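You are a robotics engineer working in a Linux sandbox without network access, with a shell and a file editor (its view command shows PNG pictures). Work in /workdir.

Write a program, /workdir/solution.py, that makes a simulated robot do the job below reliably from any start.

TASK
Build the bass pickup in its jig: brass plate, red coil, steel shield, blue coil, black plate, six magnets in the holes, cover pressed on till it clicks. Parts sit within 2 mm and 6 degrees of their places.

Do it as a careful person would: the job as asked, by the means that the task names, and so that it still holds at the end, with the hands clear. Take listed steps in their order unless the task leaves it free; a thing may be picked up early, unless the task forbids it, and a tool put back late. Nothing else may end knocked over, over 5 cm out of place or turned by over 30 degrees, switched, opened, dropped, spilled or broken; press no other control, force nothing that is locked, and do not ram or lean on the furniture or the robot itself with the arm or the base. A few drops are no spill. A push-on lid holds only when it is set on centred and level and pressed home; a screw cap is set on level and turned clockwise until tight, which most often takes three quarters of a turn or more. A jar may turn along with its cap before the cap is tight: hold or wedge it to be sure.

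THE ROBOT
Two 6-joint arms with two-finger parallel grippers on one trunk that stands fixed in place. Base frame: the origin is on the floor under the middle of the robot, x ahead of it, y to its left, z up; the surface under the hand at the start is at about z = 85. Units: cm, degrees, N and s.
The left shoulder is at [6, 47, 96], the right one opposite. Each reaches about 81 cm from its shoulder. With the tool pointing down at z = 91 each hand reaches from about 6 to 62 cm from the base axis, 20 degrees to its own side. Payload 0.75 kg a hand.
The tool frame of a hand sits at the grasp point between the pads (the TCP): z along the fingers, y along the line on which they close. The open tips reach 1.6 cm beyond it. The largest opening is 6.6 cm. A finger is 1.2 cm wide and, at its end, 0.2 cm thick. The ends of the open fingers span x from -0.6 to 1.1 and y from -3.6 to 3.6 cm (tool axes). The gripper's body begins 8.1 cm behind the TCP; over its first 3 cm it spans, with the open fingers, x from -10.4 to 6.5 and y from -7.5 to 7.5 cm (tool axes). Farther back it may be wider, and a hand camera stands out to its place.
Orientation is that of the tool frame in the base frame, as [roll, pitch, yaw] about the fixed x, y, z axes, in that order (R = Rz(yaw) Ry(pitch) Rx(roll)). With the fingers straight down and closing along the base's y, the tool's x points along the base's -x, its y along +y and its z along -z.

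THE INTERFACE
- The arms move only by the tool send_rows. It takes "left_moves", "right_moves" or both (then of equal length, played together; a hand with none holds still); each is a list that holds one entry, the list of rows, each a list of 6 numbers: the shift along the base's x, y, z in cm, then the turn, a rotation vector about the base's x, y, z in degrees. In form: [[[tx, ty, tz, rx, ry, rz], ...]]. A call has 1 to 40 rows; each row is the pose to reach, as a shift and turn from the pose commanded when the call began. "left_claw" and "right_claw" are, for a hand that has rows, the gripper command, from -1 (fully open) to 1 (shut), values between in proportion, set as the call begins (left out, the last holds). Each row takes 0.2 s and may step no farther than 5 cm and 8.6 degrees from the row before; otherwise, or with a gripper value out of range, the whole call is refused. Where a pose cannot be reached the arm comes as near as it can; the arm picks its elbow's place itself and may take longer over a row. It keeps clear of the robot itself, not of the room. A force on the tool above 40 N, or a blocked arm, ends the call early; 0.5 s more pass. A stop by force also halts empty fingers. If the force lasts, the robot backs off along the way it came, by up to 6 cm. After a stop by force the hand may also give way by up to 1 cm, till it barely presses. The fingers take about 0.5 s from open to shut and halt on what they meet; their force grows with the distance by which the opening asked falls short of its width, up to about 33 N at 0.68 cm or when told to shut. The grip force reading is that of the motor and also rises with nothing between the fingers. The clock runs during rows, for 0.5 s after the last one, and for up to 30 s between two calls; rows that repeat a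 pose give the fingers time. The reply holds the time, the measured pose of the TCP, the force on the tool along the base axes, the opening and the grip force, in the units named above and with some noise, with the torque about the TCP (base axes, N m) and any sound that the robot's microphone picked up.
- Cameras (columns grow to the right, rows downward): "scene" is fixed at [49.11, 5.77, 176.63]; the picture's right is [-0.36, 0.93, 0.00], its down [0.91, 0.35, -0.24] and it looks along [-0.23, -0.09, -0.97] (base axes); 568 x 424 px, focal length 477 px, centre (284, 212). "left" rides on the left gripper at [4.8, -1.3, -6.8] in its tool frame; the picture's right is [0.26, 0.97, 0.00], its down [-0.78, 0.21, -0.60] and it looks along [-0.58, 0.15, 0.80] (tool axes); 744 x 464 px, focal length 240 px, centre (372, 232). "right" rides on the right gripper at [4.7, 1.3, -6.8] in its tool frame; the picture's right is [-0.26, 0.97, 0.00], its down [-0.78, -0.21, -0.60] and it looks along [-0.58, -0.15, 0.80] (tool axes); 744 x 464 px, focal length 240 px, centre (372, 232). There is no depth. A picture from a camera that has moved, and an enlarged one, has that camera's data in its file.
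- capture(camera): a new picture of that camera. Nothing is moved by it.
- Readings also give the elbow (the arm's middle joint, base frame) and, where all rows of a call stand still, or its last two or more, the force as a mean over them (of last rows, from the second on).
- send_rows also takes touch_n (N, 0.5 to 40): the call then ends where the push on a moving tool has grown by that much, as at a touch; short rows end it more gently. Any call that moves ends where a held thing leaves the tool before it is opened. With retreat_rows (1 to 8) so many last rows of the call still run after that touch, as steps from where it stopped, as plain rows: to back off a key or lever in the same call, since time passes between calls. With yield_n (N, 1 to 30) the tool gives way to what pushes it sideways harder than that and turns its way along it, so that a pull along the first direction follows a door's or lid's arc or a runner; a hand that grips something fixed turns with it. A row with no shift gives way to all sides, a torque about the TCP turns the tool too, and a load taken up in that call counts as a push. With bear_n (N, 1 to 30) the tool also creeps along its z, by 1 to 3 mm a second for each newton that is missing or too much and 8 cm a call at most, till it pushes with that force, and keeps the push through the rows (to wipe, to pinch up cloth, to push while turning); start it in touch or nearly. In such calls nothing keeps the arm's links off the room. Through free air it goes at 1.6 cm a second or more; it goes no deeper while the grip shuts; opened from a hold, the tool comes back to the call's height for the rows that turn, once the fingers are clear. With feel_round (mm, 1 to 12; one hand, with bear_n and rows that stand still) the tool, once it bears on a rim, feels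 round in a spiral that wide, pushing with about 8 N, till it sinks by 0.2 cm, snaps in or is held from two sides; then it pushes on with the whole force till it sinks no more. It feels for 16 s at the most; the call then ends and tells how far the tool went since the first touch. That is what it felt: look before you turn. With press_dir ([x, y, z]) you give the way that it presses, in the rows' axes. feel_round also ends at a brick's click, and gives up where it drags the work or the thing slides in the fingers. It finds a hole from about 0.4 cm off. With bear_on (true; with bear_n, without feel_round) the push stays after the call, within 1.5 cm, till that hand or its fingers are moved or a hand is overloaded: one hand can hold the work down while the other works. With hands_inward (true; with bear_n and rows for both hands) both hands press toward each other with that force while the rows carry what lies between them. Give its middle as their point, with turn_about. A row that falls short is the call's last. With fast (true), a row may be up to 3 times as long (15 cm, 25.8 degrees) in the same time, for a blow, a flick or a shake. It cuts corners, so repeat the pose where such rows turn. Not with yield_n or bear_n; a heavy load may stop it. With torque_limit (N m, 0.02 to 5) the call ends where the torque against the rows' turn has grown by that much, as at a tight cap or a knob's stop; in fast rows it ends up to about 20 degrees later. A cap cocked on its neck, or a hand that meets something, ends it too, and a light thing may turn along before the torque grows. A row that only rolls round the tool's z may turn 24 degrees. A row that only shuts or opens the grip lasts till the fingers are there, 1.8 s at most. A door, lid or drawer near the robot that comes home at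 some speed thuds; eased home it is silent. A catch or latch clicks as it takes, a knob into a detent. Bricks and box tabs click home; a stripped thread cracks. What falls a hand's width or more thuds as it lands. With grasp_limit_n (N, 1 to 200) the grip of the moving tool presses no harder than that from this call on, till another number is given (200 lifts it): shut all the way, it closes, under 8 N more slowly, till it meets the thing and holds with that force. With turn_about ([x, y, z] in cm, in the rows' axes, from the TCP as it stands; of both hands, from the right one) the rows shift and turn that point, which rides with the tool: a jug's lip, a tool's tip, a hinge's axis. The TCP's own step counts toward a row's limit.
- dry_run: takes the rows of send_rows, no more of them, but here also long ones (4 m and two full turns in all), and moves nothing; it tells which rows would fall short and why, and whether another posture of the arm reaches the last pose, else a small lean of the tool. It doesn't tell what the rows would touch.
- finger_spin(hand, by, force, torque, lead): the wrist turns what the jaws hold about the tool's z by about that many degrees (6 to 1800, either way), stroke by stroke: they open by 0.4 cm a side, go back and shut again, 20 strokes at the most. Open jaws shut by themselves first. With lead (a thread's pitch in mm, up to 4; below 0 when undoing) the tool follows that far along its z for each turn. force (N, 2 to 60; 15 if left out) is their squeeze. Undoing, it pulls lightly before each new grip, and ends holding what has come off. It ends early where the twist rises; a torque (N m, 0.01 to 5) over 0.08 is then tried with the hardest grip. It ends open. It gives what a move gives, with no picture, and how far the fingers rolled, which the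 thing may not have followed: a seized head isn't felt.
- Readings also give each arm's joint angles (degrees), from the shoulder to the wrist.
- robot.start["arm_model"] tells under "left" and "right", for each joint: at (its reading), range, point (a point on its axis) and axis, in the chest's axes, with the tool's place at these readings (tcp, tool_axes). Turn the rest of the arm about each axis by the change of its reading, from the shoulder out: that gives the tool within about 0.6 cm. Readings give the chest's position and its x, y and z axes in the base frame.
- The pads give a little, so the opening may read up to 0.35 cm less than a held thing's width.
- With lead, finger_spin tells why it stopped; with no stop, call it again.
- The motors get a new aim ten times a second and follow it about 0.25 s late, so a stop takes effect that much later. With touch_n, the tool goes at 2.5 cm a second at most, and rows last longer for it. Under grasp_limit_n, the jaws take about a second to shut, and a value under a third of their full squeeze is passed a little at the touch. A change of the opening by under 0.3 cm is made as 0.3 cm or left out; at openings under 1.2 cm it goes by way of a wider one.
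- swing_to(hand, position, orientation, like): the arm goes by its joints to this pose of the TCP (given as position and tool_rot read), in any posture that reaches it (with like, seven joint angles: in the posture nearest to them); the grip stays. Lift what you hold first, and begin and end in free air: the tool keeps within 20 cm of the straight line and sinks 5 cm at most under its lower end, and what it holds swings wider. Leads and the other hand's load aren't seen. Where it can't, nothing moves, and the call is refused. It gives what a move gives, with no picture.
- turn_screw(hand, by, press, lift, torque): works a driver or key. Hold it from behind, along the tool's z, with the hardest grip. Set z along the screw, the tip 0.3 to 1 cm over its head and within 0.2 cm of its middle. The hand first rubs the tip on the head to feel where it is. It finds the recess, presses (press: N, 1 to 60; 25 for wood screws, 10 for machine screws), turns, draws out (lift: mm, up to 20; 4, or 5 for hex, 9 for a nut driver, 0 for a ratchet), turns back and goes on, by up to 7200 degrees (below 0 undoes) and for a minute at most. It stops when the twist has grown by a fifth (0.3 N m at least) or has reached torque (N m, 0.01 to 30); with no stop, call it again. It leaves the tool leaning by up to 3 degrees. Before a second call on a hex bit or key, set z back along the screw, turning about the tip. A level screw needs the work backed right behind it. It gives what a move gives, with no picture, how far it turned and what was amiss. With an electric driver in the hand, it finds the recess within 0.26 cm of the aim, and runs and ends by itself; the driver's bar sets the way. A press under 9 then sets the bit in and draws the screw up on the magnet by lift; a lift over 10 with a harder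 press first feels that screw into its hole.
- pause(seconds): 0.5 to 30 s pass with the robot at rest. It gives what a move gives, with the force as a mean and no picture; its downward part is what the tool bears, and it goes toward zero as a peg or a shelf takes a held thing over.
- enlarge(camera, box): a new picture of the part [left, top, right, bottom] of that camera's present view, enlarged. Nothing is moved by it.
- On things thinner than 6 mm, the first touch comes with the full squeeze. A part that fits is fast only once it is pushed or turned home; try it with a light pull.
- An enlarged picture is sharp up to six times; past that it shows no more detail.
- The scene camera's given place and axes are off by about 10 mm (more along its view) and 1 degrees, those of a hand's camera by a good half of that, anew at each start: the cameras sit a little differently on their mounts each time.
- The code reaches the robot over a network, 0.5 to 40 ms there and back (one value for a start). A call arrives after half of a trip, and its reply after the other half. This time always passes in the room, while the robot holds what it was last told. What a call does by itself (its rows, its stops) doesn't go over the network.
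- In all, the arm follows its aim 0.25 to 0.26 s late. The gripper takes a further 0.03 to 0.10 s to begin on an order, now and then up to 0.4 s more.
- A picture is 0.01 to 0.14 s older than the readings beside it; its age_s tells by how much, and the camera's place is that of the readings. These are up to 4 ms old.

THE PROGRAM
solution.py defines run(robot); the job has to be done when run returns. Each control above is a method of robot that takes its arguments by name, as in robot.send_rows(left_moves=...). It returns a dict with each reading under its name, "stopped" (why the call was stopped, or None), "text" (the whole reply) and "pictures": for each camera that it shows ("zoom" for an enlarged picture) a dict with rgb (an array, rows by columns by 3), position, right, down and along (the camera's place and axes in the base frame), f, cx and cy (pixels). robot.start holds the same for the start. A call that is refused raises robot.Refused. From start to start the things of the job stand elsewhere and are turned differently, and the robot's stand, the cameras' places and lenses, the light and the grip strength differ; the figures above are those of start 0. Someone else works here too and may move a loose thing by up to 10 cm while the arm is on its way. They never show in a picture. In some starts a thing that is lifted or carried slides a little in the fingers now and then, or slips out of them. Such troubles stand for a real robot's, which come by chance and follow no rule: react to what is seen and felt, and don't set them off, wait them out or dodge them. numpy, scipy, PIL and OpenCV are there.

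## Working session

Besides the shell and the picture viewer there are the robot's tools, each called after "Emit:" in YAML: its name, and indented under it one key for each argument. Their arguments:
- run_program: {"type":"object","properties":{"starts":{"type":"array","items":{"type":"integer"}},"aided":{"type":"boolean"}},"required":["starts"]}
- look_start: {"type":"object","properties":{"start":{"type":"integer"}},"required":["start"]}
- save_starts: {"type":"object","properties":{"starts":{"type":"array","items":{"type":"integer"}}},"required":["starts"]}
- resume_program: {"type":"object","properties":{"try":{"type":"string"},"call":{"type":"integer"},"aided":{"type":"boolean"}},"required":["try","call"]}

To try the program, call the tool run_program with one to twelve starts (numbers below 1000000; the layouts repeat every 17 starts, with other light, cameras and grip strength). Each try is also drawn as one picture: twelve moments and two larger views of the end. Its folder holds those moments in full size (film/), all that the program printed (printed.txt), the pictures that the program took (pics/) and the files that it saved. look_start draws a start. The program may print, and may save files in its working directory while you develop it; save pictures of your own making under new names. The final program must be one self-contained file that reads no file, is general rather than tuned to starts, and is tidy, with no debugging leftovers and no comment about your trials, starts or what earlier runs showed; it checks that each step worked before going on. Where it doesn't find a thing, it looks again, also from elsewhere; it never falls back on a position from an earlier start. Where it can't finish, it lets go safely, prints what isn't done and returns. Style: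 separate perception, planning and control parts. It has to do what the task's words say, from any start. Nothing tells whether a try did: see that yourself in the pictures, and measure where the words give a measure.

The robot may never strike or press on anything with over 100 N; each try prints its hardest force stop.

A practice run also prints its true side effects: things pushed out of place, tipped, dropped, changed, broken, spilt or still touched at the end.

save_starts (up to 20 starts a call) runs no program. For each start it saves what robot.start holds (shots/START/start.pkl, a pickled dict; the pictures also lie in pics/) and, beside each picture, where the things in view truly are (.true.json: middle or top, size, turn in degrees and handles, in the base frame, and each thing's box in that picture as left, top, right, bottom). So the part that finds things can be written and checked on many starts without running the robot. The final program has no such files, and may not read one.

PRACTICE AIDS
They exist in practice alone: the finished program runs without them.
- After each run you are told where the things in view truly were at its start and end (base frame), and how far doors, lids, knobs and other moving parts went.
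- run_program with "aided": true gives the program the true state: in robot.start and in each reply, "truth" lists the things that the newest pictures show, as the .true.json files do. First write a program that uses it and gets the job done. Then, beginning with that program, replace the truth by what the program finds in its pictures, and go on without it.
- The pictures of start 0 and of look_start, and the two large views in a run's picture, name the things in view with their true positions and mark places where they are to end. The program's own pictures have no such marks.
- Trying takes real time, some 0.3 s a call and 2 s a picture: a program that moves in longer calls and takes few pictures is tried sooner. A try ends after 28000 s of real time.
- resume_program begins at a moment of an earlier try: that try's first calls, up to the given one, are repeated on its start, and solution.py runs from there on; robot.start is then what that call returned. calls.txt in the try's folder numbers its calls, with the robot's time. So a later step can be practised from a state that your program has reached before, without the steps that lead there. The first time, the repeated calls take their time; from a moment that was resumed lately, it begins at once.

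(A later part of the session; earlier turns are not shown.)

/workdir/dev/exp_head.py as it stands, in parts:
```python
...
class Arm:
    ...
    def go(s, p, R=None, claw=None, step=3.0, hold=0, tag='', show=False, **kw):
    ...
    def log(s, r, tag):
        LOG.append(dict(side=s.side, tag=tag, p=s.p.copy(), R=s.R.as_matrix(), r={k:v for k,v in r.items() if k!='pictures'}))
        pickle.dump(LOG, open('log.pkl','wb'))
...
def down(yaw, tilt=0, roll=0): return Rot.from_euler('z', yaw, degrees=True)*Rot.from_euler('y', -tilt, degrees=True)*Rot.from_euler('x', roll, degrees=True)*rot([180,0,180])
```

```bash
cd /workdir; ls runs/003_start0; cat > dev/kin.py <<'EOF'
import numpy as np
from scipy.spatial.transform import Rotation as Rot
J=[0,1,3,4,5,6]
class Kin:
    def __init__(s, m, chest=(0,0,96)):
        s.at=np.array(m['at'])[J]; s.pt=np.array(m['point'])[J]+chest; s.ax=np.array(m['axis'])[J]
        s.ax/=np.linalg.norm(s.ax,axis=1)[:,None]
        s.p0=np.array(m['tcp'])+chest; s.R0=Rot.from_matrix(np.array(m['tool_axes']).T).as_matrix()
    def fk(s,q,jac=False):
        R=np.eye(3);t=np.zeros(3);A=[];P=[]
        for i in range(6):
            A.append(R@s.ax[i]);P.append(R@s.pt[i]+t)
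            Ri=Rot.from_rotvec(s.ax[i]*(q[i]-s.at[i]),degrees=True).as_matrix()
            t=t+R@(s.pt[i]-Ri@s.pt[i]);R=R@Ri
        p=R@s.p0+t;R=R@s.R0
        if not jac: return p,R
        Jm=np.array([np.r_[np.cross(a,p-c)*np.pi/180,a] for a,c in zip(A,P)]).T
        return p,R,Jm
    def ik(s,p,R,q):
        q=np.array(q,float)
        for _ in range(30):
            p1,R1,Jm=s.fk(q,True)
            e=np.r_[p-p1,Rot.from_matrix(R@R1.T).as_rotvec(degrees=True)]
            dq=np.linalg.solve(Jm,e); q+=dq*min(1,15/np.abs(dq).max()) if np.abs(dq).max()>0 else 0
            if np.abs(dq).max()<1e-6: break
        return q
EOF
cat > dev/an1.py <<'EOF'
import pickle,sys,numpy as np
sys.path.insert(0,'dev')
from kin import *
np.set_printoptions(precision=2,suppress=True,linewidth=200,floatmode='fixed',sign=' ')
st=pickle.load(open('shots/0/start.pkl','rb'))
K=Kin(st['arm_model']['right'])
for e in pickle.load(open(sys.argv[1],'rb'))[1:]:
    r=e['r'];q=np.array(r['right_joint angles'])[J]
    p=np.array(r['right_position']);R=Rot.from_euler('xyz',r['right_tool_rot'],degrees=True).as_matrix()
    if e['tag'] in('far','back'):continue
    qm=K.ik(p,R,q);qc=K.ik(e['p'],e['R'],q)
    if e['tag'].startswith('claw'): print(e['tag'],r['right_opening'],r['right_grasp_force'],r['time']); continue
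    if e['tag'].startswith('rot'): continue
    print(e['tag'],e['p']-[35,1,95],p-[35,1,95],qc-qm,np.round(K.fk(q)[0]-p,2) if e['tag']=='pause' else '')
EOF
python3 dev/an1.py runs/003_start0/log.pkl
```

```text
calls.txt
film
film.png
log.pkl
pics
printed.txt
solution.py
 [ 0.00  0.00  5.00] [-0.33 -0.27  4.97] [ 0.25 -0.12  0.30 -0.92 -1.68  0.16] 
 [ 0.00  0.00  0.00] [-0.03 -0.12  0.28] [ 0.57 -0.18  0.78 -1.47 -1.58  1.20] 
pause [ 0.00  0.00  0.00] [-0.02 -0.14  0.18] [ 0.58 -0.18  0.59 -1.48 -1.37  1.18] [-0.01  0.03  0.04]
pause [ 0.00  0.00  0.00] [-0.02 -0.15  0.14] [ 0.62 -0.23  0.58 -1.58 -1.41  1.28] [-0.01  0.04 -0.02]
pause [ 0.00  0.00  0.00] [-0.02 -0.17  0.07] [ 0.60 -0.25  0.51 -1.48 -1.35  1.14] [ 0.05 -0.02 -0.01]
pause [ 0.00  0.00  0.00] [-0.01 -0.18  0.01] [ 0.64 -0.32  0.51 -1.59 -1.37  1.26] [ 0.01 -0.05 -0.01]
pause [ 0.00  0.00  0.00] [-0.01 -0.22 -0.11] [ 0.67 -0.37  0.40 -1.60 -1.33  1.24] [-0.01 -0.00 -0.03]
pause [ 0.00  0.00  0.00] [ 0.02 -0.24 -0.30] [ 0.68 -0.49  0.25 -1.54 -1.12  1.20] [-0.00  0.01  0.01]
ax0 [ 0.15  0.00  0.00] [ 0.02 -0.24 -0.31] [ 0.54 -0.31 -0.07 -1.51 -0.95  1.09] 
ax0 [ 0.30  0.00  0.00] [ 0.06 -0.21 -0.17] [ 0.39 -0.14 -0.09 -1.38 -1.01  0.94] 
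ax0 [ 0.45  0.00  0.00] [ 0.13 -0.22 -0.14] [ 0.32 -0.01 -0.25 -1.36 -0.97  0.87] 
ax0 [ 0.60  0.00  0.00] [ 0.26 -0.31 -0.12] [ 0.37  0.18 -0.52 -1.38 -0.90  0.94] 
ax0 [ 0.75  0.00  0.00] [ 0.40 -0.32  0.04] [ 0.35  0.30 -0.41 -1.28 -1.08  0.89] 
ax0 [ 0.90  0.00  0.00] [ 0.54 -0.33 -0.04] [ 0.34  0.30 -0.56 -1.30 -0.93  0.94] 
ax0 [ 1.05  0.00  0.00] [ 0.69 -0.37  0.03] [ 0.37  0.39 -0.59 -1.29 -1.01  0.94] 
ax0 [ 1.20  0.00  0.00] [ 0.84 -0.33  0.08] [ 0.34  0.35 -0.41 -1.26 -1.12  0.86] 
ax0 [ 1.05  0.00  0.00] [ 0.85 -0.32  0.09] [ 0.48  0.13 -0.02 -1.28 -1.33  0.95] 
ax0 [ 0.90  0.00  0.00] [ 0.85 -0.32  0.08] [ 0.62 -0.07  0.29 -1.30 -1.48  1.06] 
ax0 [ 0.75  0.00  0.00] [ 0.70 -0.22  0.02] [ 0.60 -0.33  0.61 -1.41 -1.62  1.17] 
ax0 [ 0.60  0.00  0.00] [ 0.56 -0.23 -0.19] [ 0.59 -0.53  0.59 -1.34 -1.60  1.09] 
ax0 [ 0.45  0.00  0.00] [ 0.52 -0.21 -0.21] [ 0.68 -0.71  0.85 -1.36 -1.70  1.16] 
ax0 [ 0.30  0.00  0.00] [ 0.29 -0.27 -0.59] [ 0.65 -0.84  0.38 -1.44 -1.37  1.26] 
ax0 [ 0.15  0.00  0.00] [ 0.21 -0.20 -0.67] [ 0.67 -1.07  0.62 -1.45 -1.38  1.28] 
ax0 [ 0.00  0.00  0.00] [ 0.04 -0.22 -0.83] [ 0.65 -1.20  0.58 -1.37 -1.39  1.17] 
ax0 [-0.15  0.00  0.00] [-0.12 -0.24 -1.05] [ 0.66 -1.42  0.56 -1.40 -1.42  1.16] 
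ax0 [-0.30  0.00  0.00] [-0.25 -0.24 -1.12] [ 0.69 -1.57  0.69 -1.42 -1.55  1.21] 
ax0 [-0.45  0.00  0.00] [-0.37 -0.27 -1.38] [ 0.72 -1.79  0.62 -1.39 -1.45  1.20] 
ax0 [-0.60  0.00  0.00] [-0.57 -0.22 -1.50] [ 0.65 -1.96  0.68 -1.40 -1.48  1.17] 
ax0 [-0.75  0.00  0.00] [-0.74 -0.31 -1.73] [ 0.71 -2.06  0.45 -1.47 -1.42  1.25] 
ax0 [-0.90  0.00  0.00] [-0.94 -0.32 -1.91] [ 0.66 -2.21  0.39 -1.43 -1.43  1.24] 
ax0 [-1.05  0.00  0.00] [-1.11 -0.29 -1.97] [ 0.63 -2.27  0.36 -1.45 -1.33  1.24] 
ax0 [-1.20  0.00  0.00] [-1.29 -0.28 -1.89] [ 0.59 -2.21  0.40 -1.43 -1.42  1.17] 
ax0 [-1.05  0.00  0.00] [-1.31 -0.29 -1.88] [ 0.44 -1.99  0.06 -1.39 -1.26  1.04] 
ax0 [-0.90  0.00  0.00] [-1.24 -0.33 -1.87] [ 0.35 -1.78 -0.26 -1.29 -1.06  0.94] 
ax0 [-0.75  0.00  0.00] [-1.11 -0.32 -1.67] [ 0.35 -1.62 -0.16 -1.31 -1.23  0.88] 
ax0 [-0.60  0.00  0.00] [-0.93 -0.34 -1.55] [ 0.38 -1.40 -0.33 -1.32 -1.03  1.00] 
ax0 [-0.45  0.00  0.00] [-0.73 -0.31 -1.27] [ 0.36 -1.24 -0.08 -1.14 -1.22  0.78] 
ax0 [-0.30  0.00  0.00] [-0.53 -0.38 -1.17] [ 0.45 -1.06 -0.20 -1.18 -1.19  0.96] 
ax0 [-0.15  0.00  0.00] [-0.37 -0.40 -1.01] [ 0.46 -0.88 -0.22 -1.14 -1.21  0.91] 
ax0 [ 0.00  0.00  0.00] [-0.29 -0.42 -0.99] [ 0.41 -0.68 -0.54 -1.16 -0.97  1.00] 
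ax1 [ 0.00  0.15  0.00] [-0.19 -0.28 -0.63] [ 0.53 -0.40 -0.37 -1.23 -1.10  1.12] 
ax1 [ 0.00  0.30  0.00] [-0.09 -0.11 -0.30] [ 0.60 -0.18 -0.19 -1.25 -1.15  1.10] 
ax1 [ 0.00  0.45  0.00] [-0.08 -0.04 -0.19] [ 0.70  0.11 -0.51 -1.42 -0.97  1.19] 
ax1 [ 0.00  0.60  0.00] [-0.05  0.06  0.09] [ 0.78  0.40 -0.51 -1.50 -1.08  1.32] 
ax1 [ 0.00  0.75  0.00] [-0.03  0.17  0.11] [ 0.83  0.46 -0.56 -1.52 -1.09  1.36] 
ax1 [ 0.00  0.90  0.00] [-0.04  0.36  0.06] [ 0.79  0.38 -0.54 -1.52 -1.03  1.34] 
ax1 [ 0.00  1.05  0.00] [-0.07  0.54 -0.01] [ 0.74  0.34 -0.61 -1.52 -0.91  1.32] 
ax1 [ 0.00  1.20  0.00] [-0.09  0.68 -0.03] [ 0.70  0.33 -0.61 -1.43 -0.96  1.24] 
ax1 [ 0.00  1.05  0.00] [-0.09  0.71 -0.01] [ 0.60  0.01 -0.01 -1.38 -1.22  1.14] 
ax1 [ 0.00  0.90  0.00] [-0.09  0.71 -0.02] [ 0.49 -0.26  0.42 -1.32 -1.35  0.98] 
ax1 [ 0.00  0.75  0.00] [-0.11  0.65 -0.12] [ 0.41 -0.50  0.66 -1.24 -1.43  0.95] 
ax1 [ 0.00  0.60  0.00] [-0.16  0.43 -0.54] [ 0.41 -0.81  0.46 -1.23 -1.42  0.98] 
ax1 [ 0.00  0.45  0.00] [-0.17  0.23 -0.82] [ 0.42 -1.05  0.40 -1.19 -1.46  0.95] 
ax1 [ 0.00  0.30  0.00] [-0.19  0.09 -1.03] [ 0.37 -1.26  0.39 -1.10 -1.43  0.83] 
ax1 [ 0.00  0.15  0.00] [-0.22 -0.06 -1.33] [ 0.36 -1.55  0.34 -1.16 -1.39  0.94] 
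ax1 [ 0.00  0.00  0.00] [-0.27 -0.14 -1.47] [ 0.27 -1.74  0.42 -1.12 -1.36  0.77] 
ax1 [ 0.00 -0.15  0.00] [-0.35 -0.34 -1.78] [ 0.21 -1.93  0.19 -1.07 -1.28  0.70] 
ax1 [ 0.00 -0.30  0.00] [-0.31 -0.48 -1.96] [ 0.25 -2.18  0.28 -1.11 -1.28  0.80] 
ax1 [ 0.00 -0.45  0.00] [-0.26 -0.66 -1.93] [ 0.32 -2.18  0.33 -1.12 -1.35  0.86] 
ax1 [ 0.00 -0.60  0.00] [-0.25 -0.86 -1.94] [ 0.40 -2.16  0.27 -1.22 -1.41  0.99] 
ax1 [ 0.00 -0.75  0.00] [-0.22 -1.02 -1.97] [ 0.43 -2.20  0.27 -1.23 -1.38  1.05] 
ax1 [ 0.00 -0.90  0.00] [-0.28 -1.10 -2.01] [ 0.32 -2.26  0.29 -1.20 -1.31  0.95] 
ax1 [ 0.00 -1.05  0.00] [-0.21 -1.26 -2.06] [ 0.40 -2.36  0.34 -1.22 -1.30  1.04] 
ax1 [ 0.00 -1.20  0.00] [-0.30 -1.50 -1.98] [ 0.38 -2.07  0.00 -1.22 -1.25  1.04] 
ax1 [ 0.00 -1.05  0.00] [-0.30 -1.51 -1.97] [ 0.49 -1.81 -0.41 -1.29 -1.14  1.22] 
ax1 [ 0.00 -0.90  0.00] [-0.29 -1.50 -1.93] [ 0.61 -1.51 -0.86 -1.41 -0.93  1.34] 
ax1 [ 0.00 -0.75  0.00] [-0.15 -1.29 -1.46] [ 0.69 -1.21 -0.52 -1.40 -1.06  1.25] 
ax1 [ 0.00 -0.60  0.00] [-0.15 -1.20 -1.29] [ 0.75 -0.98 -0.60 -1.48 -1.15  1.30] 
ax1 [ 0.00 -0.45  0.00] [-0.07 -0.93 -0.82] [ 0.75 -0.67 -0.32 -1.51 -1.13  1.35] 
ax1 [ 0.00 -0.30  0.00] [-0.01 -0.81 -0.62] [ 0.78 -0.46 -0.30 -1.39 -1.14  1.26] 
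ax1 [ 0.00 -0.15  0.00] [-0.04 -0.61 -0.38] [ 0.74 -0.27 -0.19 -1.44 -1.22  1.26] 
ax1 [ 0.00  0.00  0.00] [-0.12 -0.44 -0.16] [ 0.63  0.08 -0.40 -1.37 -1.03  1.09] 
ax2 [ 0.00  0.00  0.15] [-0.11 -0.43 -0.10] [ 0.65 -0.01 -0.43 -1.43 -0.96  1.25] 
ax2 [ 0.00  0.00  0.30] [-0.09 -0.43  0.01] [ 0.66 -0.12 -0.29 -1.40 -1.09  1.15] 
ax2 [ 0.00  0.00  0.45] [-0.12 -0.45  0.02] [ 0.66 -0.20 -0.41 -1.44 -1.05  1.20] 
ax2 [ 0.00  0.00  0.60] [-0.09 -0.39  0.28] [ 0.65 -0.22 -0.19 -1.43 -1.12  1.22] 
ax2 [ 0.00  0.00  0.75] [-0.12 -0.42  0.28] [ 0.65 -0.28 -0.35 -1.47 -1.05  1.30] 
ax2 [ 0.00  0.00  0.90] [-0.07 -0.39  0.48] [ 0.64 -0.40 -0.03 -1.32 -1.28  1.06] 
ax2 [ 0.00  0.00  1.05] [-0.07 -0.37  0.60] [ 0.63 -0.44 -0.01 -1.32 -1.25  1.05] 
ax2 [ 0.00  0.00  1.20] [-0.08 -0.32  0.81] [ 0.58 -0.49  0.18 -1.28 -1.37  0.95] 
ax2 [ 0.00  0.00  1.05] [-0.07 -0.30  0.82] [ 0.60 -0.43  0.36 -1.32 -1.54  0.93] 
ax2 [ 0.00  0.00  0.90] [ 0.01 -0.25  0.81] [ 0.62 -0.37  0.49 -1.29 -1.43  0.89] 
ax2 [ 0.00  0.00  0.75] [ 0.03 -0.24  0.71] [ 0.60 -0.35  0.55 -1.18 -1.44  0.80] 
ax2 [ 0.00  0.00  0.60] [ 0.00 -0.25  0.58] [ 0.59 -0.30  0.51 -1.21 -1.48  0.90] 
ax2 [ 0.00  0.00  0.45] [-0.02 -0.30  0.43] [ 0.59 -0.24  0.44 -1.13 -1.54  0.86] 
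ax2 [ 0.00  0.00  0.30] [ 0.00 -0.27  0.42] [ 0.57 -0.17  0.56 -1.09 -1.58  0.78] 
ax2 [ 0.00  0.00  0.15] [ 0.03 -0.25  0.36] [ 0.58 -0.11  0.60 -1.07 -1.55  0.75] 
ax2 [ 0.00  0.00  0.00] [-0.01 -0.29  0.18] [ 0.58 -0.02  0.40 -1.12 -1.47  0.91] 
ax2 [ 0.00  0.00 -0.15] [-0.04 -0.30  0.03] [ 0.59 -0.01  0.38 -1.21 -1.53  0.97] 
ax2 [ 0.00  0.00 -0.30] [-0.07 -0.34 -0.22] [ 0.57  0.01  0.19 -1.16 -1.43  0.97] 
ax2 [ 0.00  0.00 -0.45] [-0.07 -0.36 -0.29] [ 0.57  0.17  0.05 -1.15 -1.32  0.98] 
ax2 [ 0.00  0.00 -0.60] [-0.05 -0.31 -0.37] [ 0.58  0.14  0.21 -1.21 -1.37  0.98] 
ax2 [ 0.00  0.00 -0.75] [-0.02 -0.30 -0.45] [ 0.59  0.21  0.20 -1.20 -1.29  0.98] 
ax2 [ 0.00  0.00 -0.90] [-0.09 -0.33 -0.55] [ 0.54  0.31  0.16 -1.12 -1.44  0.96] 
ax2 [ 0.00  0.00 -1.05] [-0.07 -0.28 -0.64] [ 0.53  0.36  0.13 -1.20 -1.24  1.00] 
ax2 [ 0.00  0.00 -1.20] [-0.06 -0.30 -0.74] [ 0.57  0.32  0.32 -1.18 -1.54  0.98] 
ax2 [ 0.00  0.00 -1.05] [-0.07 -0.31 -0.78] [ 0.56  0.26  0.06 -1.25 -1.23  1.10] 
ax2 [ 0.00  0.00 -0.90] [-0.12 -0.34 -0.80] [ 0.55  0.20 -0.14 -1.29 -1.11  1.18] 
ax2 [ 0.00  0.00 -0.75] [-0.17 -0.39 -0.83] [ 0.55  0.16 -0.41 -1.35 -0.97  1.28] 
ax2 [ 0.00  0.00 -0.60] [-0.19 -0.45 -0.87] [ 0.59  0.02 -0.49 -1.41 -1.05  1.40] 
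ax2 [ 0.00  0.00 -0.45] [-0.20 -0.45 -0.87] [ 0.57 -0.02 -0.72 -1.42 -0.76  1.36] 
ax2 [ 0.00  0.00 -0.30] [-0.29 -0.49 -0.88] [ 0.52 -0.08 -0.88 -1.42 -0.78  1.28] 
ax2 [ 0.00  0.00 -0.15] [-0.24 -0.44 -0.63] [ 0.52 -0.15 -0.56 -1.34 -0.98  1.07] 
ax2 [ 0.00  0.00  0.00] [-0.19 -0.37 -0.48] [ 0.55 -0.30 -0.34 -1.45 -1.02  1.23] 
claw0.5 1.67 0.1 130.6
claw0 3.31 0.0 131.6
claw-0.1 3.57 0.1 132.3
claw0.1 3.0 0.1 133.2
claw0.6 1.29 0.0 134.1
claw0.7 0.99 0.0 135.3
claw0.75 0.99 0.2 136.1
claw0.8 0.65 0.0 137.3
claw0.9 0.3 0.1 138.5
claw1 0.0 25.6 139.2
claw-1 6.61 0.1 140.4
```

```bash
cd /workdir && cat > dev/an2.py <<'EOF'
import pickle,sys,numpy as np
sys.path.insert(0,'dev')
from kin import *
np.set_printoptions(precision=3,suppress=True,linewidth=200,floatmode='fixed',sign=' ')
st=pickle.load(open('shots/0/start.pkl','rb'))
K=Kin(st['arm_model']['right'])
E=[];T=[];Q=[];QC=[];tags=[]
for e in pickle.load(open(sys.argv[1],'rb'))[1:]:
    r=e['r'];q=np.array(r['right_joint angles'])[J]
    p=np.array(r['right_position']);R=Rot.from_euler('xyz',r['right_tool_rot'],degrees=True).as_matrix()
    if e['tag'] in('far','back'):continue
    qc=K.ik(e['p'],e['R'],q)
    _,_,Jm=K.fk(q,True)
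    Jm[:3]*=180/np.pi/100
    tau=Jm.T@np.r_[r['right_force'],r['right_torque']]
    E.append(qc-q);T.append(tau);Q.append(q);QC.append(qc);tags.append(e['tag'])
E=np.array(E);T=np.array(T);Q=np.array(Q);QC=np.array(QC)
for j in range(6):
    A=np.c_[E[:,j],np.ones(len(E))];c=np.linalg.lstsq(A,T[:,j],rcond=None)[0]
    print(j,'slope',c[0],'zero at',-c[1]/c[0],'res',np.std(A@c-T[:,j]),'tau range',T[:,j].min(),T[:,j].max())
import cv2
def plot(series,fn,h=170,w=1400):
    im=np.full((h*len(series),w,3),255,np.uint8)
    for k,S in enumerate(series):
        lo=min(s.min() for s in S);hi=max(s.max() for s in S)
        for s,c in zip(S,[(255,0,0),(0,0,255),(0,150,0)]):
            P=np.c_[np.linspace(40,w-5,len(s)),k*h+h-8-(s-lo)/(hi-lo+1e-9)*(h-16)].astype(np.int32)
            cv2.polylines(im,[P],False,c,1,cv2.LINE_AA)
        cv2.putText(im,'%.2f'%hi,(0,k*h+14),0,.4,(0,0,0));cv2.putText(im,'%.2f'%lo,(0,k*h+h-4),0,.4,(0,0,0))
    cv2.imwrite(fn,im)
plot([[QC[2:,j],Q[2:,j]] for j in range(6)],'dev/a.png')
EOF
python3 dev/an2.py runs/003_start0/log.pkl
```

```text
0 slope -1.3741344897216201 zero at 0.5724496457146537 res 0.8999357011772958 tau range -2.0127788060610543 2.2640757277023402
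1 slope -0.020590556943394445 zero at 16.81216988256419 res 2.0882446317991166 tau range -3.8474233340617823 4.17434147835806
2 slope -7.395965930149094 zero at 0.021490718451965943 res 2.6445860362643163 tau range -6.2741165600512865 6.579779056087436
3 slope 0.10612633691469026 zero at -0.9767432260280451 res 0.30601995671825366 tau range -0.5349631225326126 0.5722899591999301
4 slope 5.520510103750384 zero at -1.2754842676650384 res 2.1752976639617296 tau range -4.558242330698524 4.567792206303597
5 slope 0.039822117665517784 zero at 0.9889387251279137 res 0.036890527605936516 tau range -0.09212568555181751 0.09451373078094541
```

View /workdir/dev/a.png

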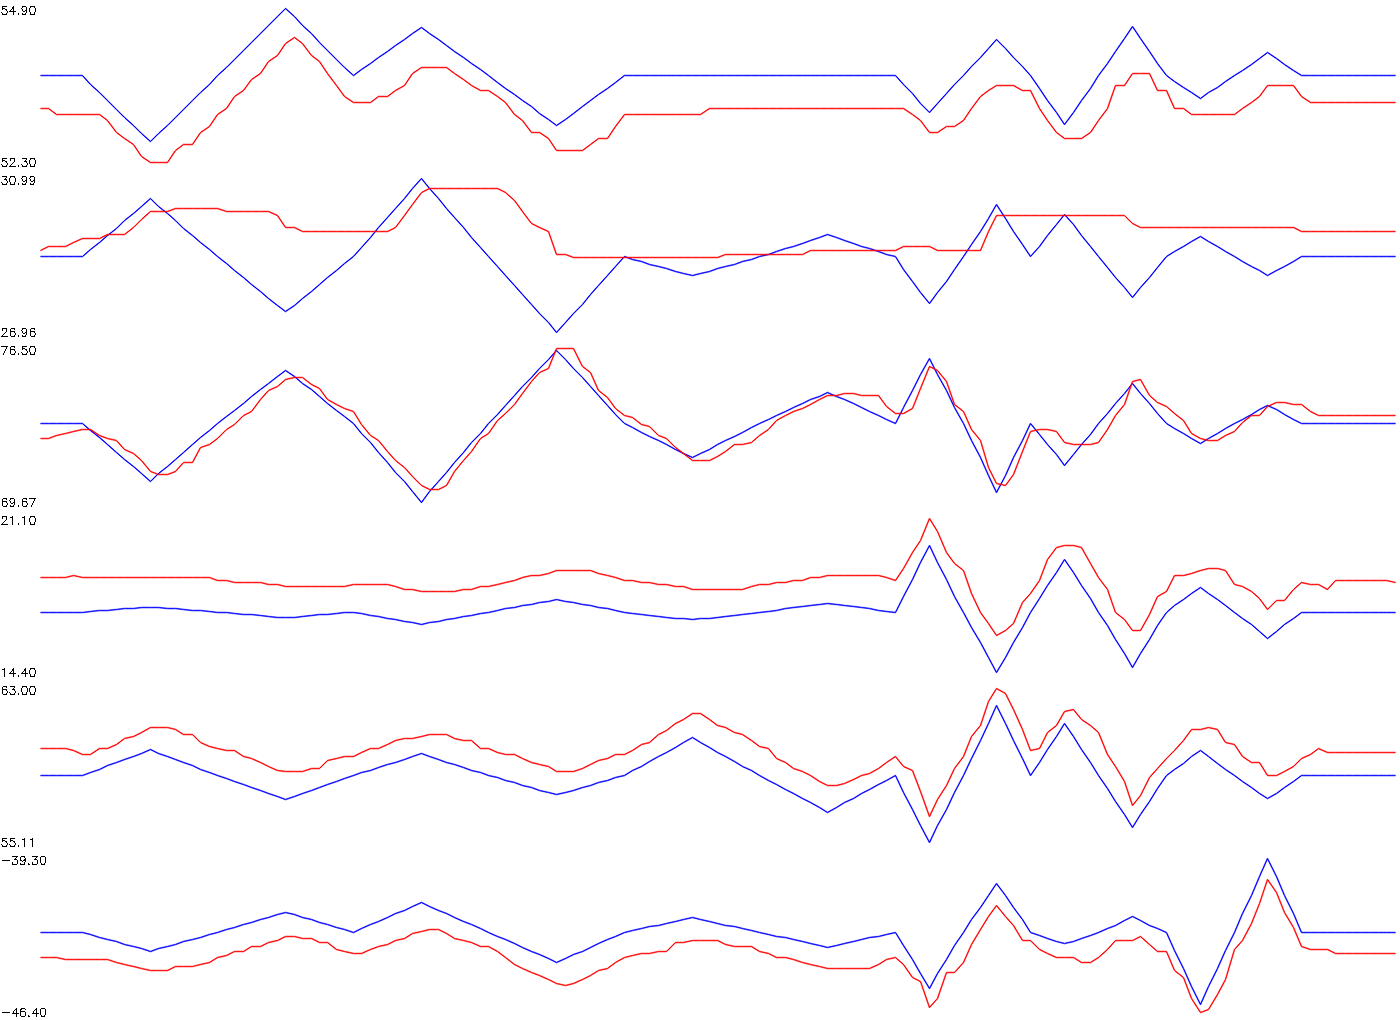

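```bash
cd /workdir && cat >> dev/an2.py <<'EOF'
W=np.array([np.r_[e['r']['right_force'],e['r']['right_torque']] for e in pickle.load(open(sys.argv[1],'rb'))[1:] if e['tag'] not in ('far','back')])
A=np.c_[E,np.ones(len(E))][2:]
c=np.linalg.lstsq(A,W[2:],rcond=None)[0];print(c.T);print(np.std(A@c-W[2:],0),W.std(0))
_,_,Jm=K.fk(Q[5],True);Jm[:3]*=180/np.pi/100
print(np.linalg.inv(Jm.T))
for i in range(2,40): print(tags[i],W[i],E[i])
EOF
python3 dev/an2.py runs/003_start0/log.pkl | tail -52
```

```text
5 slope 0.039822117665517784 zero at 0.9889387251279137 res 0.036890527605936516 tau range -0.09212568555181751 0.09451373078094541
[[ 0.057 -6.411 12.352  3.173  3.363  0.652  3.438]
 [-7.197 -8.408 16.261  3.489  5.065  1.131  8.074]
 [-3.296  2.090  9.438 -0.218  2.693  0.106  5.683]
 [ 0.330  0.018 -0.458 -0.158 -0.028 -0.082 -0.340]
 [ 0.097 -0.035  0.326 -0.119 -0.021  0.029 -0.265]
 [ 0.011 -0.015  0.169  0.103 -0.011  0.080  0.032]]
[ 3.969  4.974  1.868  0.139  0.105  0.057] [  8.850  11.547   4.017   0.255   0.199   0.102]
[[-1.626  2.187 -3.664  0.268  1.906 -1.202]
 [ 1.221  2.912 -4.880 -0.767  1.487  2.031]
 [ 0.000 -0.767 -2.122 -0.531  2.739  1.059]
 [-0.221 -0.463  1.062  0.986 -1.219 -0.886]
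 [-0.294  0.400 -0.652  0.814  0.952 -0.184]
 [-0.131  0.200 -0.335  0.350  0.479 -1.163]]
pause [ 0.800  2.300  6.400 -0.310  0.160  0.090] [ 0.555 -0.173  0.636 -1.496 -1.374  1.172]
pause [ 0.300  2.600  5.400 -0.310  0.160  0.110] [ 0.555 -0.273  0.636 -1.496 -1.374  1.172]
pause [-0.300  1.000  5.100 -0.290  0.100  0.150] [ 0.655 -0.273  0.536 -1.496 -1.374  1.172]
pause [ 0.000 -0.400  4.000 -0.280  0.080  0.080] [ 0.655 -0.273  0.436 -1.496 -1.374  1.272]
pause [-2.000 -0.900  3.500 -0.210  0.060  0.080] [ 0.655 -0.373  0.336 -1.596 -1.274  1.272]
pause [-0.300 -1.800  3.000 -0.130  0.260  0.050] [ 0.655 -0.473  0.236 -1.496 -1.074  1.272]
ax0 [-2.500 -3.400  0.900 -0.020  0.190  0.000] [ 0.514 -0.288 -0.073 -1.467 -0.915  1.160]
ax0 [-13.900 -15.500  -2.800   0.300  -0.100  -0.140] [ 0.374 -0.102 -0.085 -1.438 -1.055  1.050]
ax0 [-12.400 -15.900  -3.700   0.290  -0.120  -0.170] [ 0.334 -0.015 -0.299 -1.410 -0.893  0.940]
ax0 [-12.200 -12.900  -3.600   0.310  -0.150  -0.130] [ 0.394  0.174 -0.516 -1.382 -0.930  0.932]
ax0 [-14.200 -17.600  -2.700   0.280  -0.190  -0.160] [ 0.355  0.364 -0.435 -1.355 -1.066  0.925]
ax0 [-14.000 -15.900  -2.300   0.220  -0.220  -0.150] [ 0.317  0.355 -0.558 -1.329 -1.001  0.919]
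ax0 [-15.500 -16.800  -2.900   0.210  -0.280  -0.130] [ 0.379  0.347 -0.582 -1.303 -1.035  0.914]
ax0 [-14.600 -18.000  -3.100   0.240  -0.210  -0.120] [ 0.341  0.341 -0.410 -1.277 -1.167  0.911]
ax0 [ -9.400 -11.700  -1.800   0.200  -0.180  -0.100] [ 0.479  0.147  0.018 -1.303 -1.335  1.014]
ax0 [-1.600 -4.000  1.200 -0.070  0.090  0.050] [ 0.617 -0.045  0.342 -1.329 -1.501  1.119]
ax0 [ 5.800  6.400  4.700 -0.190  0.280  0.140] [ 0.555 -0.336  0.565 -1.355 -1.566  1.025]
ax0 [ 7.400  6.400  3.900 -0.220  0.270  0.080] [ 0.594 -0.526  0.484 -1.382 -1.430  1.132]
ax0 [ 6.000  7.400  4.400 -0.240  0.310  0.130] [ 0.734 -0.715  0.801 -1.410 -1.593  1.240]
ax0 [ 8.400  8.200  3.900 -0.170  0.270  0.140] [ 0.674 -0.902  0.415 -1.438 -1.355  1.250]
ax0 [ 8.300  9.300  4.000 -0.200  0.300  0.110] [ 0.714 -1.088  0.627 -1.467 -1.315  1.260]
ax0 [10.800 12.100  3.200 -0.200  0.320  0.090] [ 0.655 -1.273  0.636 -1.396 -1.374  1.172]
ax0 [10.700 13.300  2.900 -0.180  0.290  0.120] [ 0.697 -1.357  0.543 -1.425 -1.433  1.185]
ax0 [12.100 14.600  2.600 -0.160  0.310  0.120] [ 0.639 -1.539  0.647 -1.355 -1.590  1.100]
ax0 [12.800 15.000  1.000 -0.210  0.290  0.150] [ 0.682 -1.720  0.549 -1.385 -1.446  1.215]
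ax0 [14.200 17.100  1.700 -0.180  0.290  0.110] [ 0.625 -1.900  0.649 -1.416 -1.501  1.132]
ax0 [15.000 17.900  0.000 -0.260  0.270  0.090] [ 0.668 -2.079  0.446 -1.448 -1.455  1.250]
ax0 [14.800 18.500 -0.900 -0.170  0.270  0.120] [ 0.612 -2.257  0.341 -1.380 -1.408  1.169]
ax0 [14.800 19.900 -0.500 -0.200  0.290  0.130] [ 0.657 -2.333  0.433 -1.412 -1.360  1.189]
ax0 [14.200 19.900 -0.400 -0.230  0.300  0.120] [ 0.602 -2.208  0.423 -1.345 -1.410  1.110]
ax0 [13.300 18.900 -1.000 -0.180  0.220  0.040] [ 0.357 -2.033  0.033 -1.312 -1.260  0.989]
ax0 [ 5.700  8.000 -4.300  0.090 -0.040 -0.060] [ 0.312 -1.757 -0.259 -1.280 -1.108  0.969]
ax0 [-4.000 -4.500 -7.400  0.250 -0.220 -0.160] [ 0.368 -1.579 -0.254 -1.248 -1.155  0.850]
ax0 [-5.200 -6.500 -7.800  0.230 -0.250 -0.120] [ 0.325 -1.400 -0.351 -1.216 -1.001  0.932]
ax0 [-4.500 -4.700 -5.400  0.170 -0.160 -0.110] [ 0.382 -1.220 -0.151 -1.185 -1.246  0.815]
ax0 [-3.900 -5.700 -5.000  0.190 -0.230 -0.070] [ 0.439 -1.039 -0.253 -1.155 -1.190  1.000]
ax0 [-8.000 -8.700 -6.200  0.190 -0.340 -0.110] [ 0.497 -0.857 -0.357 -1.125 -1.133  0.985]
ax0 [-7.600 -7.400 -4.600  0.200 -0.280 -0.120] [ 0.455 -0.673 -0.564 -1.196 -0.974  0.972]
```

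```bash
cd /workdir && cat > dev/an3.py <<'EOF'
exec(open('dev/an2.py').read().split('for j in range(6):')[0])
import cv2
exec('def plot'+open('dev/an2.py').read().split('def plot')[1].split('plot([[')[0])
W=np.array([np.r_[e['r']['right_force'],e['r']['right_torque']] for e in pickle.load(open(sys.argv[1],'rb'))[1:] if e['tag'] not in ('far','back')])
for back in (0,10,15,20,25):
  T=[]
  for q,w in zip(Q,W):
    p,R,Jm=K.fk(q,True);Jm[:3]*=180/np.pi/100
    M=w[3:]+np.cross(-R[:,2]*back/100,w[:3])
    T.append(Jm.T@np.r_[w[:3],M])
  T=np.array(T);print(back,T.std(0))
  if back==20: T20=T
S=[]
for j in range(6):
    c=np.polyfit(E[2:,j],T20[2:,j],1);print(j,c,np.std(np.polyval(c,E[2:,j])-T20[2:,j]))
    S.append([np.polyval(c,E[2:,j]),T20[2:,j]])
plot(S,'dev/a.png')
EOF
python3 dev/an3.py runs/003_start0/log.pkl
```

```text
0 [ 0.922  2.088  4.331  0.307  2.620  0.038]
10 [ 0.593  1.490  2.952  0.149  1.173  0.038]
15 [ 0.471  1.622  2.273  0.090  0.463  0.038]
20 [ 0.414  2.007  1.616  0.092  0.327  0.038]
25 [ 0.449  2.532  1.020  0.152  1.027  0.038]
0 [-1.834  0.982] 0.3162127382860116
1 [-2.636 -1.517] 0.5092239521085611
2 [-2.958  0.110] 0.8518268553819616
3 [-0.312 -0.402] 0.07164795690261608
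4 [-0.901 -1.108] 0.22813854147092605
5 [ 0.040 -0.039] 0.036899893026044545
```

View /workdir/dev/a.png

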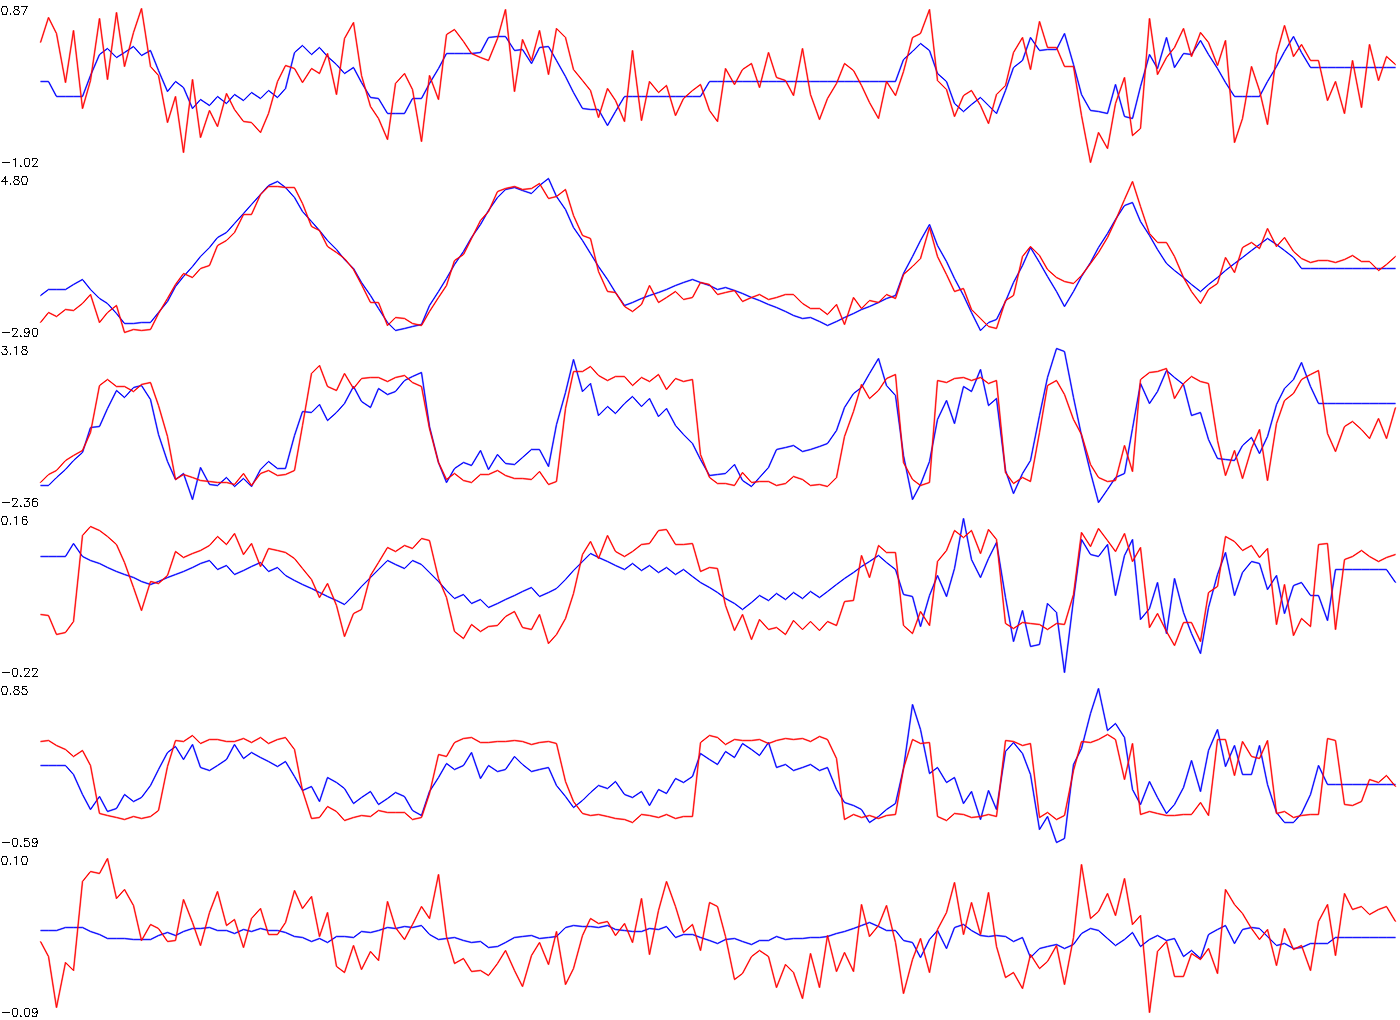

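```bash
cd /workdir && cat dev/exp_head.py dev/kin.py > solution.py; cat >> solution.py <<'EOF'
def run(robot):
    t0=time.time()
    L, R = Arm(robot,'left'), Arm(robot,'right')
    K=Kin(robot.start['arm_model']['right'])
    L.go([30,32,110], down(0))
    p0=np.array([35,1,95.])
    R.go(p0+[0,0,5], down(90,25))
    r=R.go(p0, down(90,25))
    q=K.ik(p0,R.R.as_matrix(),np.array(r['right_joint angles'])[J])
    def goq(q,tag,jig=0):
        p,Rm=K.fk(q)
        if not jig: return R.go(p,Rot.from_matrix(Rm),tag=tag)
        Rm=Rot.from_matrix(Rm)
        d=p-R.p
        rows=[list(map(float,np.r_[d,(Rm*Rot.from_euler('z',a,degrees=True)*R.R.inv()).as_rotvec(degrees=True)])) for a in (jig,0)]
        r=robot.send_rows(right_moves=[rows]); R.p,R.R=p,Rm; R.log(r,tag)
    for j,st,n,jig in ((4,.1,10,0),(3,.1,10,0),(2,.15,12,0),(0,.07,10,0),(1,.3,13,0),(4,.1,8,3),(2,.15,12,3)):
        for sg in (-1,1) if j!=2 else (1,-1):
            for k in range(n):
                q[j]+=sg*st; goq(q,'j%d'%j,jig)
    print('real', time.time()-t0)
EOF
cat > dev/an4.py <<'EOF'
import pickle,sys,numpy as np,cv2
sys.path.insert(0,'dev')
from kin import *
exec('def plot'+open('dev/an2.py').read().split('def plot')[1].split('plot([[')[0])
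np.set_printoptions(precision=3,suppress=True,linewidth=200,floatmode='fixed',sign=' ')
st=pickle.load(open('shots/0/start.pkl','rb'))
K=Kin(st['arm_model']['right'])
Q=[];QC=[];T=[]
for e in pickle.load(open(sys.argv[1],'rb'))[2:]:
    r=e['r'];q=np.array(r['right_joint angles'])[J]
    p=np.array(r['right_position']);R=Rot.from_euler('xyz',r['right_tool_rot'],degrees=True).as_matrix()
    p1,R1,Jm=K.fk(q,True)
    w=np.r_[[1/.004]*3,[1/.03]*3]
    A=np.r_[Jm*w[:,None],np.eye(6)/.03];b=np.r_[np.r_[p-p1,Rot.from_matrix(R@R1.T).as_rotvec(degrees=True)]*w,np.zeros(6)]
    Q.append(q+np.linalg.lstsq(A,b,rcond=None)[0]);QC.append(K.ik(e['p'],e['R'],q))
    Jm[:3]*=180/np.pi/100
    F=np.array(r['right_force']);T.append(Jm.T@np.r_[F,r['right_torque']+np.cross(-R[:,2]*.2,F)])
Q=np.array(Q);QC=np.array(QC);T=np.array(T)
plot([[QC[:,j]-np.mean(QC[:,j]-Q[:,j]),Q[:,j],Q[:,j].mean()+T[:,j]*[.3,.3,.2,1,.5,1][j]] for j in range(6)],'dev/a.png')
print(np.mean(QC-Q,0))
EOF
```

```text
(no output)
```

Emit:
run_program:
  starts: [0]

```text
start 0: the program ran to its end; ended at 123 s after 153 calls; force stops 0; side effects: none; picture: runs/004_start0/film.png
truly, at the start (base frame, cm): brass plate middle [48.1, 5.5, 87.7], turned 1.0 degrees; red coil middle [48.2, -7.3, 86.8], turned 1.0 degrees; steel shield middle [48.3, -13.5, 86.4], turned 1.0 degrees; blue coil middle [48.1, 11.9, 86.8], turned 1.0 degrees; black plate middle [48.2, -1.1, 86.4], turned 1.0 degrees; pole magnet middle [33.2, -12.6, 86.9], turned -90.0 degrees; pole magnet middle [33.2, -16.6, 86.9], turned -90.0 degrees; pole magnet middle [33.2, -20.6, 86.9], turned -90.0 degrees; pole magnet middle [37.0, -12.6, 86.9], turned -90.0 degrees; pole magnet middle [37.0, -16.6, 86.9], turned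 -90.0 degrees; pole magnet middle [37.0, -20.6, 86.9], turned -90.0 degrees; pickup cover middle [48.0, 18.5, 87.6], turned 1.0 degrees; magnet rack middle [35.1, -16.6, 85.7], turned -90.0 degrees; pickup parts rack middle [48.1, 2.3, 85.6], turned -89.0 degrees; sanding block middle [63.0, -1.0, 86.5], turned -10.0 degrees; felt buffing block middle [63.0, -13.0, 86.5], turned -78.0 degrees
truly, at the end (base frame, cm): brass plate middle [48.1, 5.5, 87.7], turned 1.0 degrees; red coil middle [48.2, -7.3, 86.8], turned 1.0 degrees; steel shield middle [48.3, -13.5, 86.4], turned 1.0 degrees; blue coil middle [48.1, 11.9, 86.8], turned 1.0 degrees; black plate middle [48.2, -1.1, 86.4], turned 1.0 degrees; pole magnet middle [33.2, -12.6, 86.9], turned -90.0 degrees; pole magnet middle [33.2, -16.6, 86.9], turned -90.0 degrees; pole magnet middle [33.2, -20.6, 86.9], turned -90.0 degrees; pole magnet middle [37.0, -12.6, 86.9], turned -90.0 degrees; pole magnet middle [37.0, -16.6, 86.9], turned -90.0 degrees; pole magnet middle [37.0, -20.6, 86.9], turned -90.0 degrees; pickup cover middle [48.0, 18.5, 87.6], turned 1.0 degrees; pickup parts rack middle [48.1, 2.3, 85.6], turned -89.0 degrees; magnet rack middle [35.1, -16.6, 85.7], turned -90.0 degrees; sanding block middle [63.0, -1.0, 86.5], turned -10.0 degrees; felt buffing block middle [63.0, -13.0, 86.5], turned -78.0 degrees
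real 125.02151417732239
```

```bash
cd /workdir && python3 dev/an4.py runs/004_start0/log.pkl
```

```text
[ 0.514 -0.452  0.099 -1.213 -1.351  0.799]
```

View /workdir/dev/a.png

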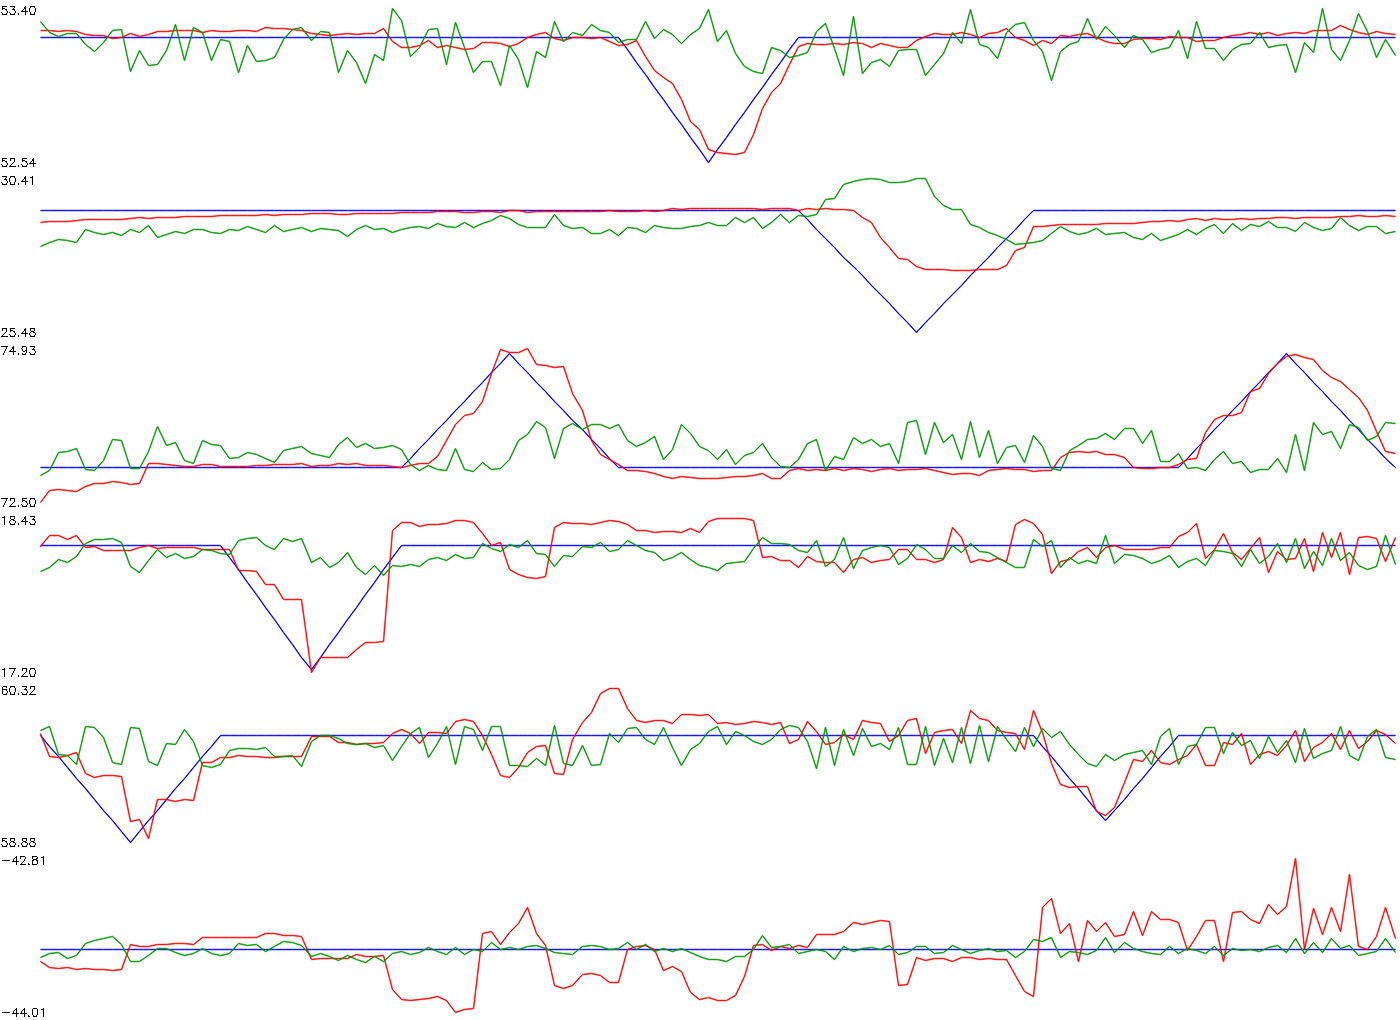

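```bash
cd /workdir && cat > dev/pic.py <<'EOF'
import json,numpy as np,cv2
def load(path):
    path=path.replace('.png','')
    d=json.load(open(path+'.json'))
    p={k:(np.array(v,float) if isinstance(v,list) else v) for k,v in d.items()}
    p['rgb']=cv2.imread(path+'.png')[:,:,::-1].copy()
    return p
def rect(p,c,yaw,z,w,h,s):
    a=np.radians(yaw);u,v=np.meshgrid((np.arange(int(w*s))+.5)/s-w/2,(np.arange(int(h*s))+.5)/s-h/2)
    X=np.stack([c[0]+u*np.cos(a)+v*np.sin(a),c[1]+u*np.sin(a)-v*np.cos(a),0*u+z],-1)-p['position']
    d=X@p['along'];im=cv2.remap(p['rgb'],(p['f']*(X@p['right'])/d+p['cx']-.5).astype('f'),(p['f']*(X@p['down'])/d+p['cy']-.5).astype('f'),cv2.INTER_CUBIC)
    return im
def grid(im,w,h,s):
    im=im.copy()
    for k in range(-20,21):
        x=int((k+w/2)*s);y=int((k+h/2)*s)
        cv2.line(im,(x,0),(x,8),(0,255,0));cv2.line(im,(0,y),(8,y),(0,255,0))
    return im
EOF
python3 -c "
import sys;sys.path.insert(0,'dev')
from pic import *
P='runs/002_start0/pics/'
a=rect(load(P+'005_zoom'),(35,1.2),90,86,22,9,60)
b=rect(load(P+'007_zoom'),(48.2,-10.2),1,86.5,16,12,60)
cv2.imwrite('dev/a.png',grid(a,22,9,60)[:,:,::-1])
b=np.vstack([rect(load(P+'007_zoom'),(48.3,-13.5),1,86.5,18,6,60),rect(load(P+'008_zoom'),(48.1,5.5),1,86.6,18,6,60),rect(load(P+'008_zoom'),(48.1,11.9),1,87.3,18,5,60),rect(load(P+'008_zoom'),(48.0,18.5),1,89,18,6,60)])
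cv2.imwrite('dev/b.png',b[:,:,::-1])
"
```

```text
(no output)
```

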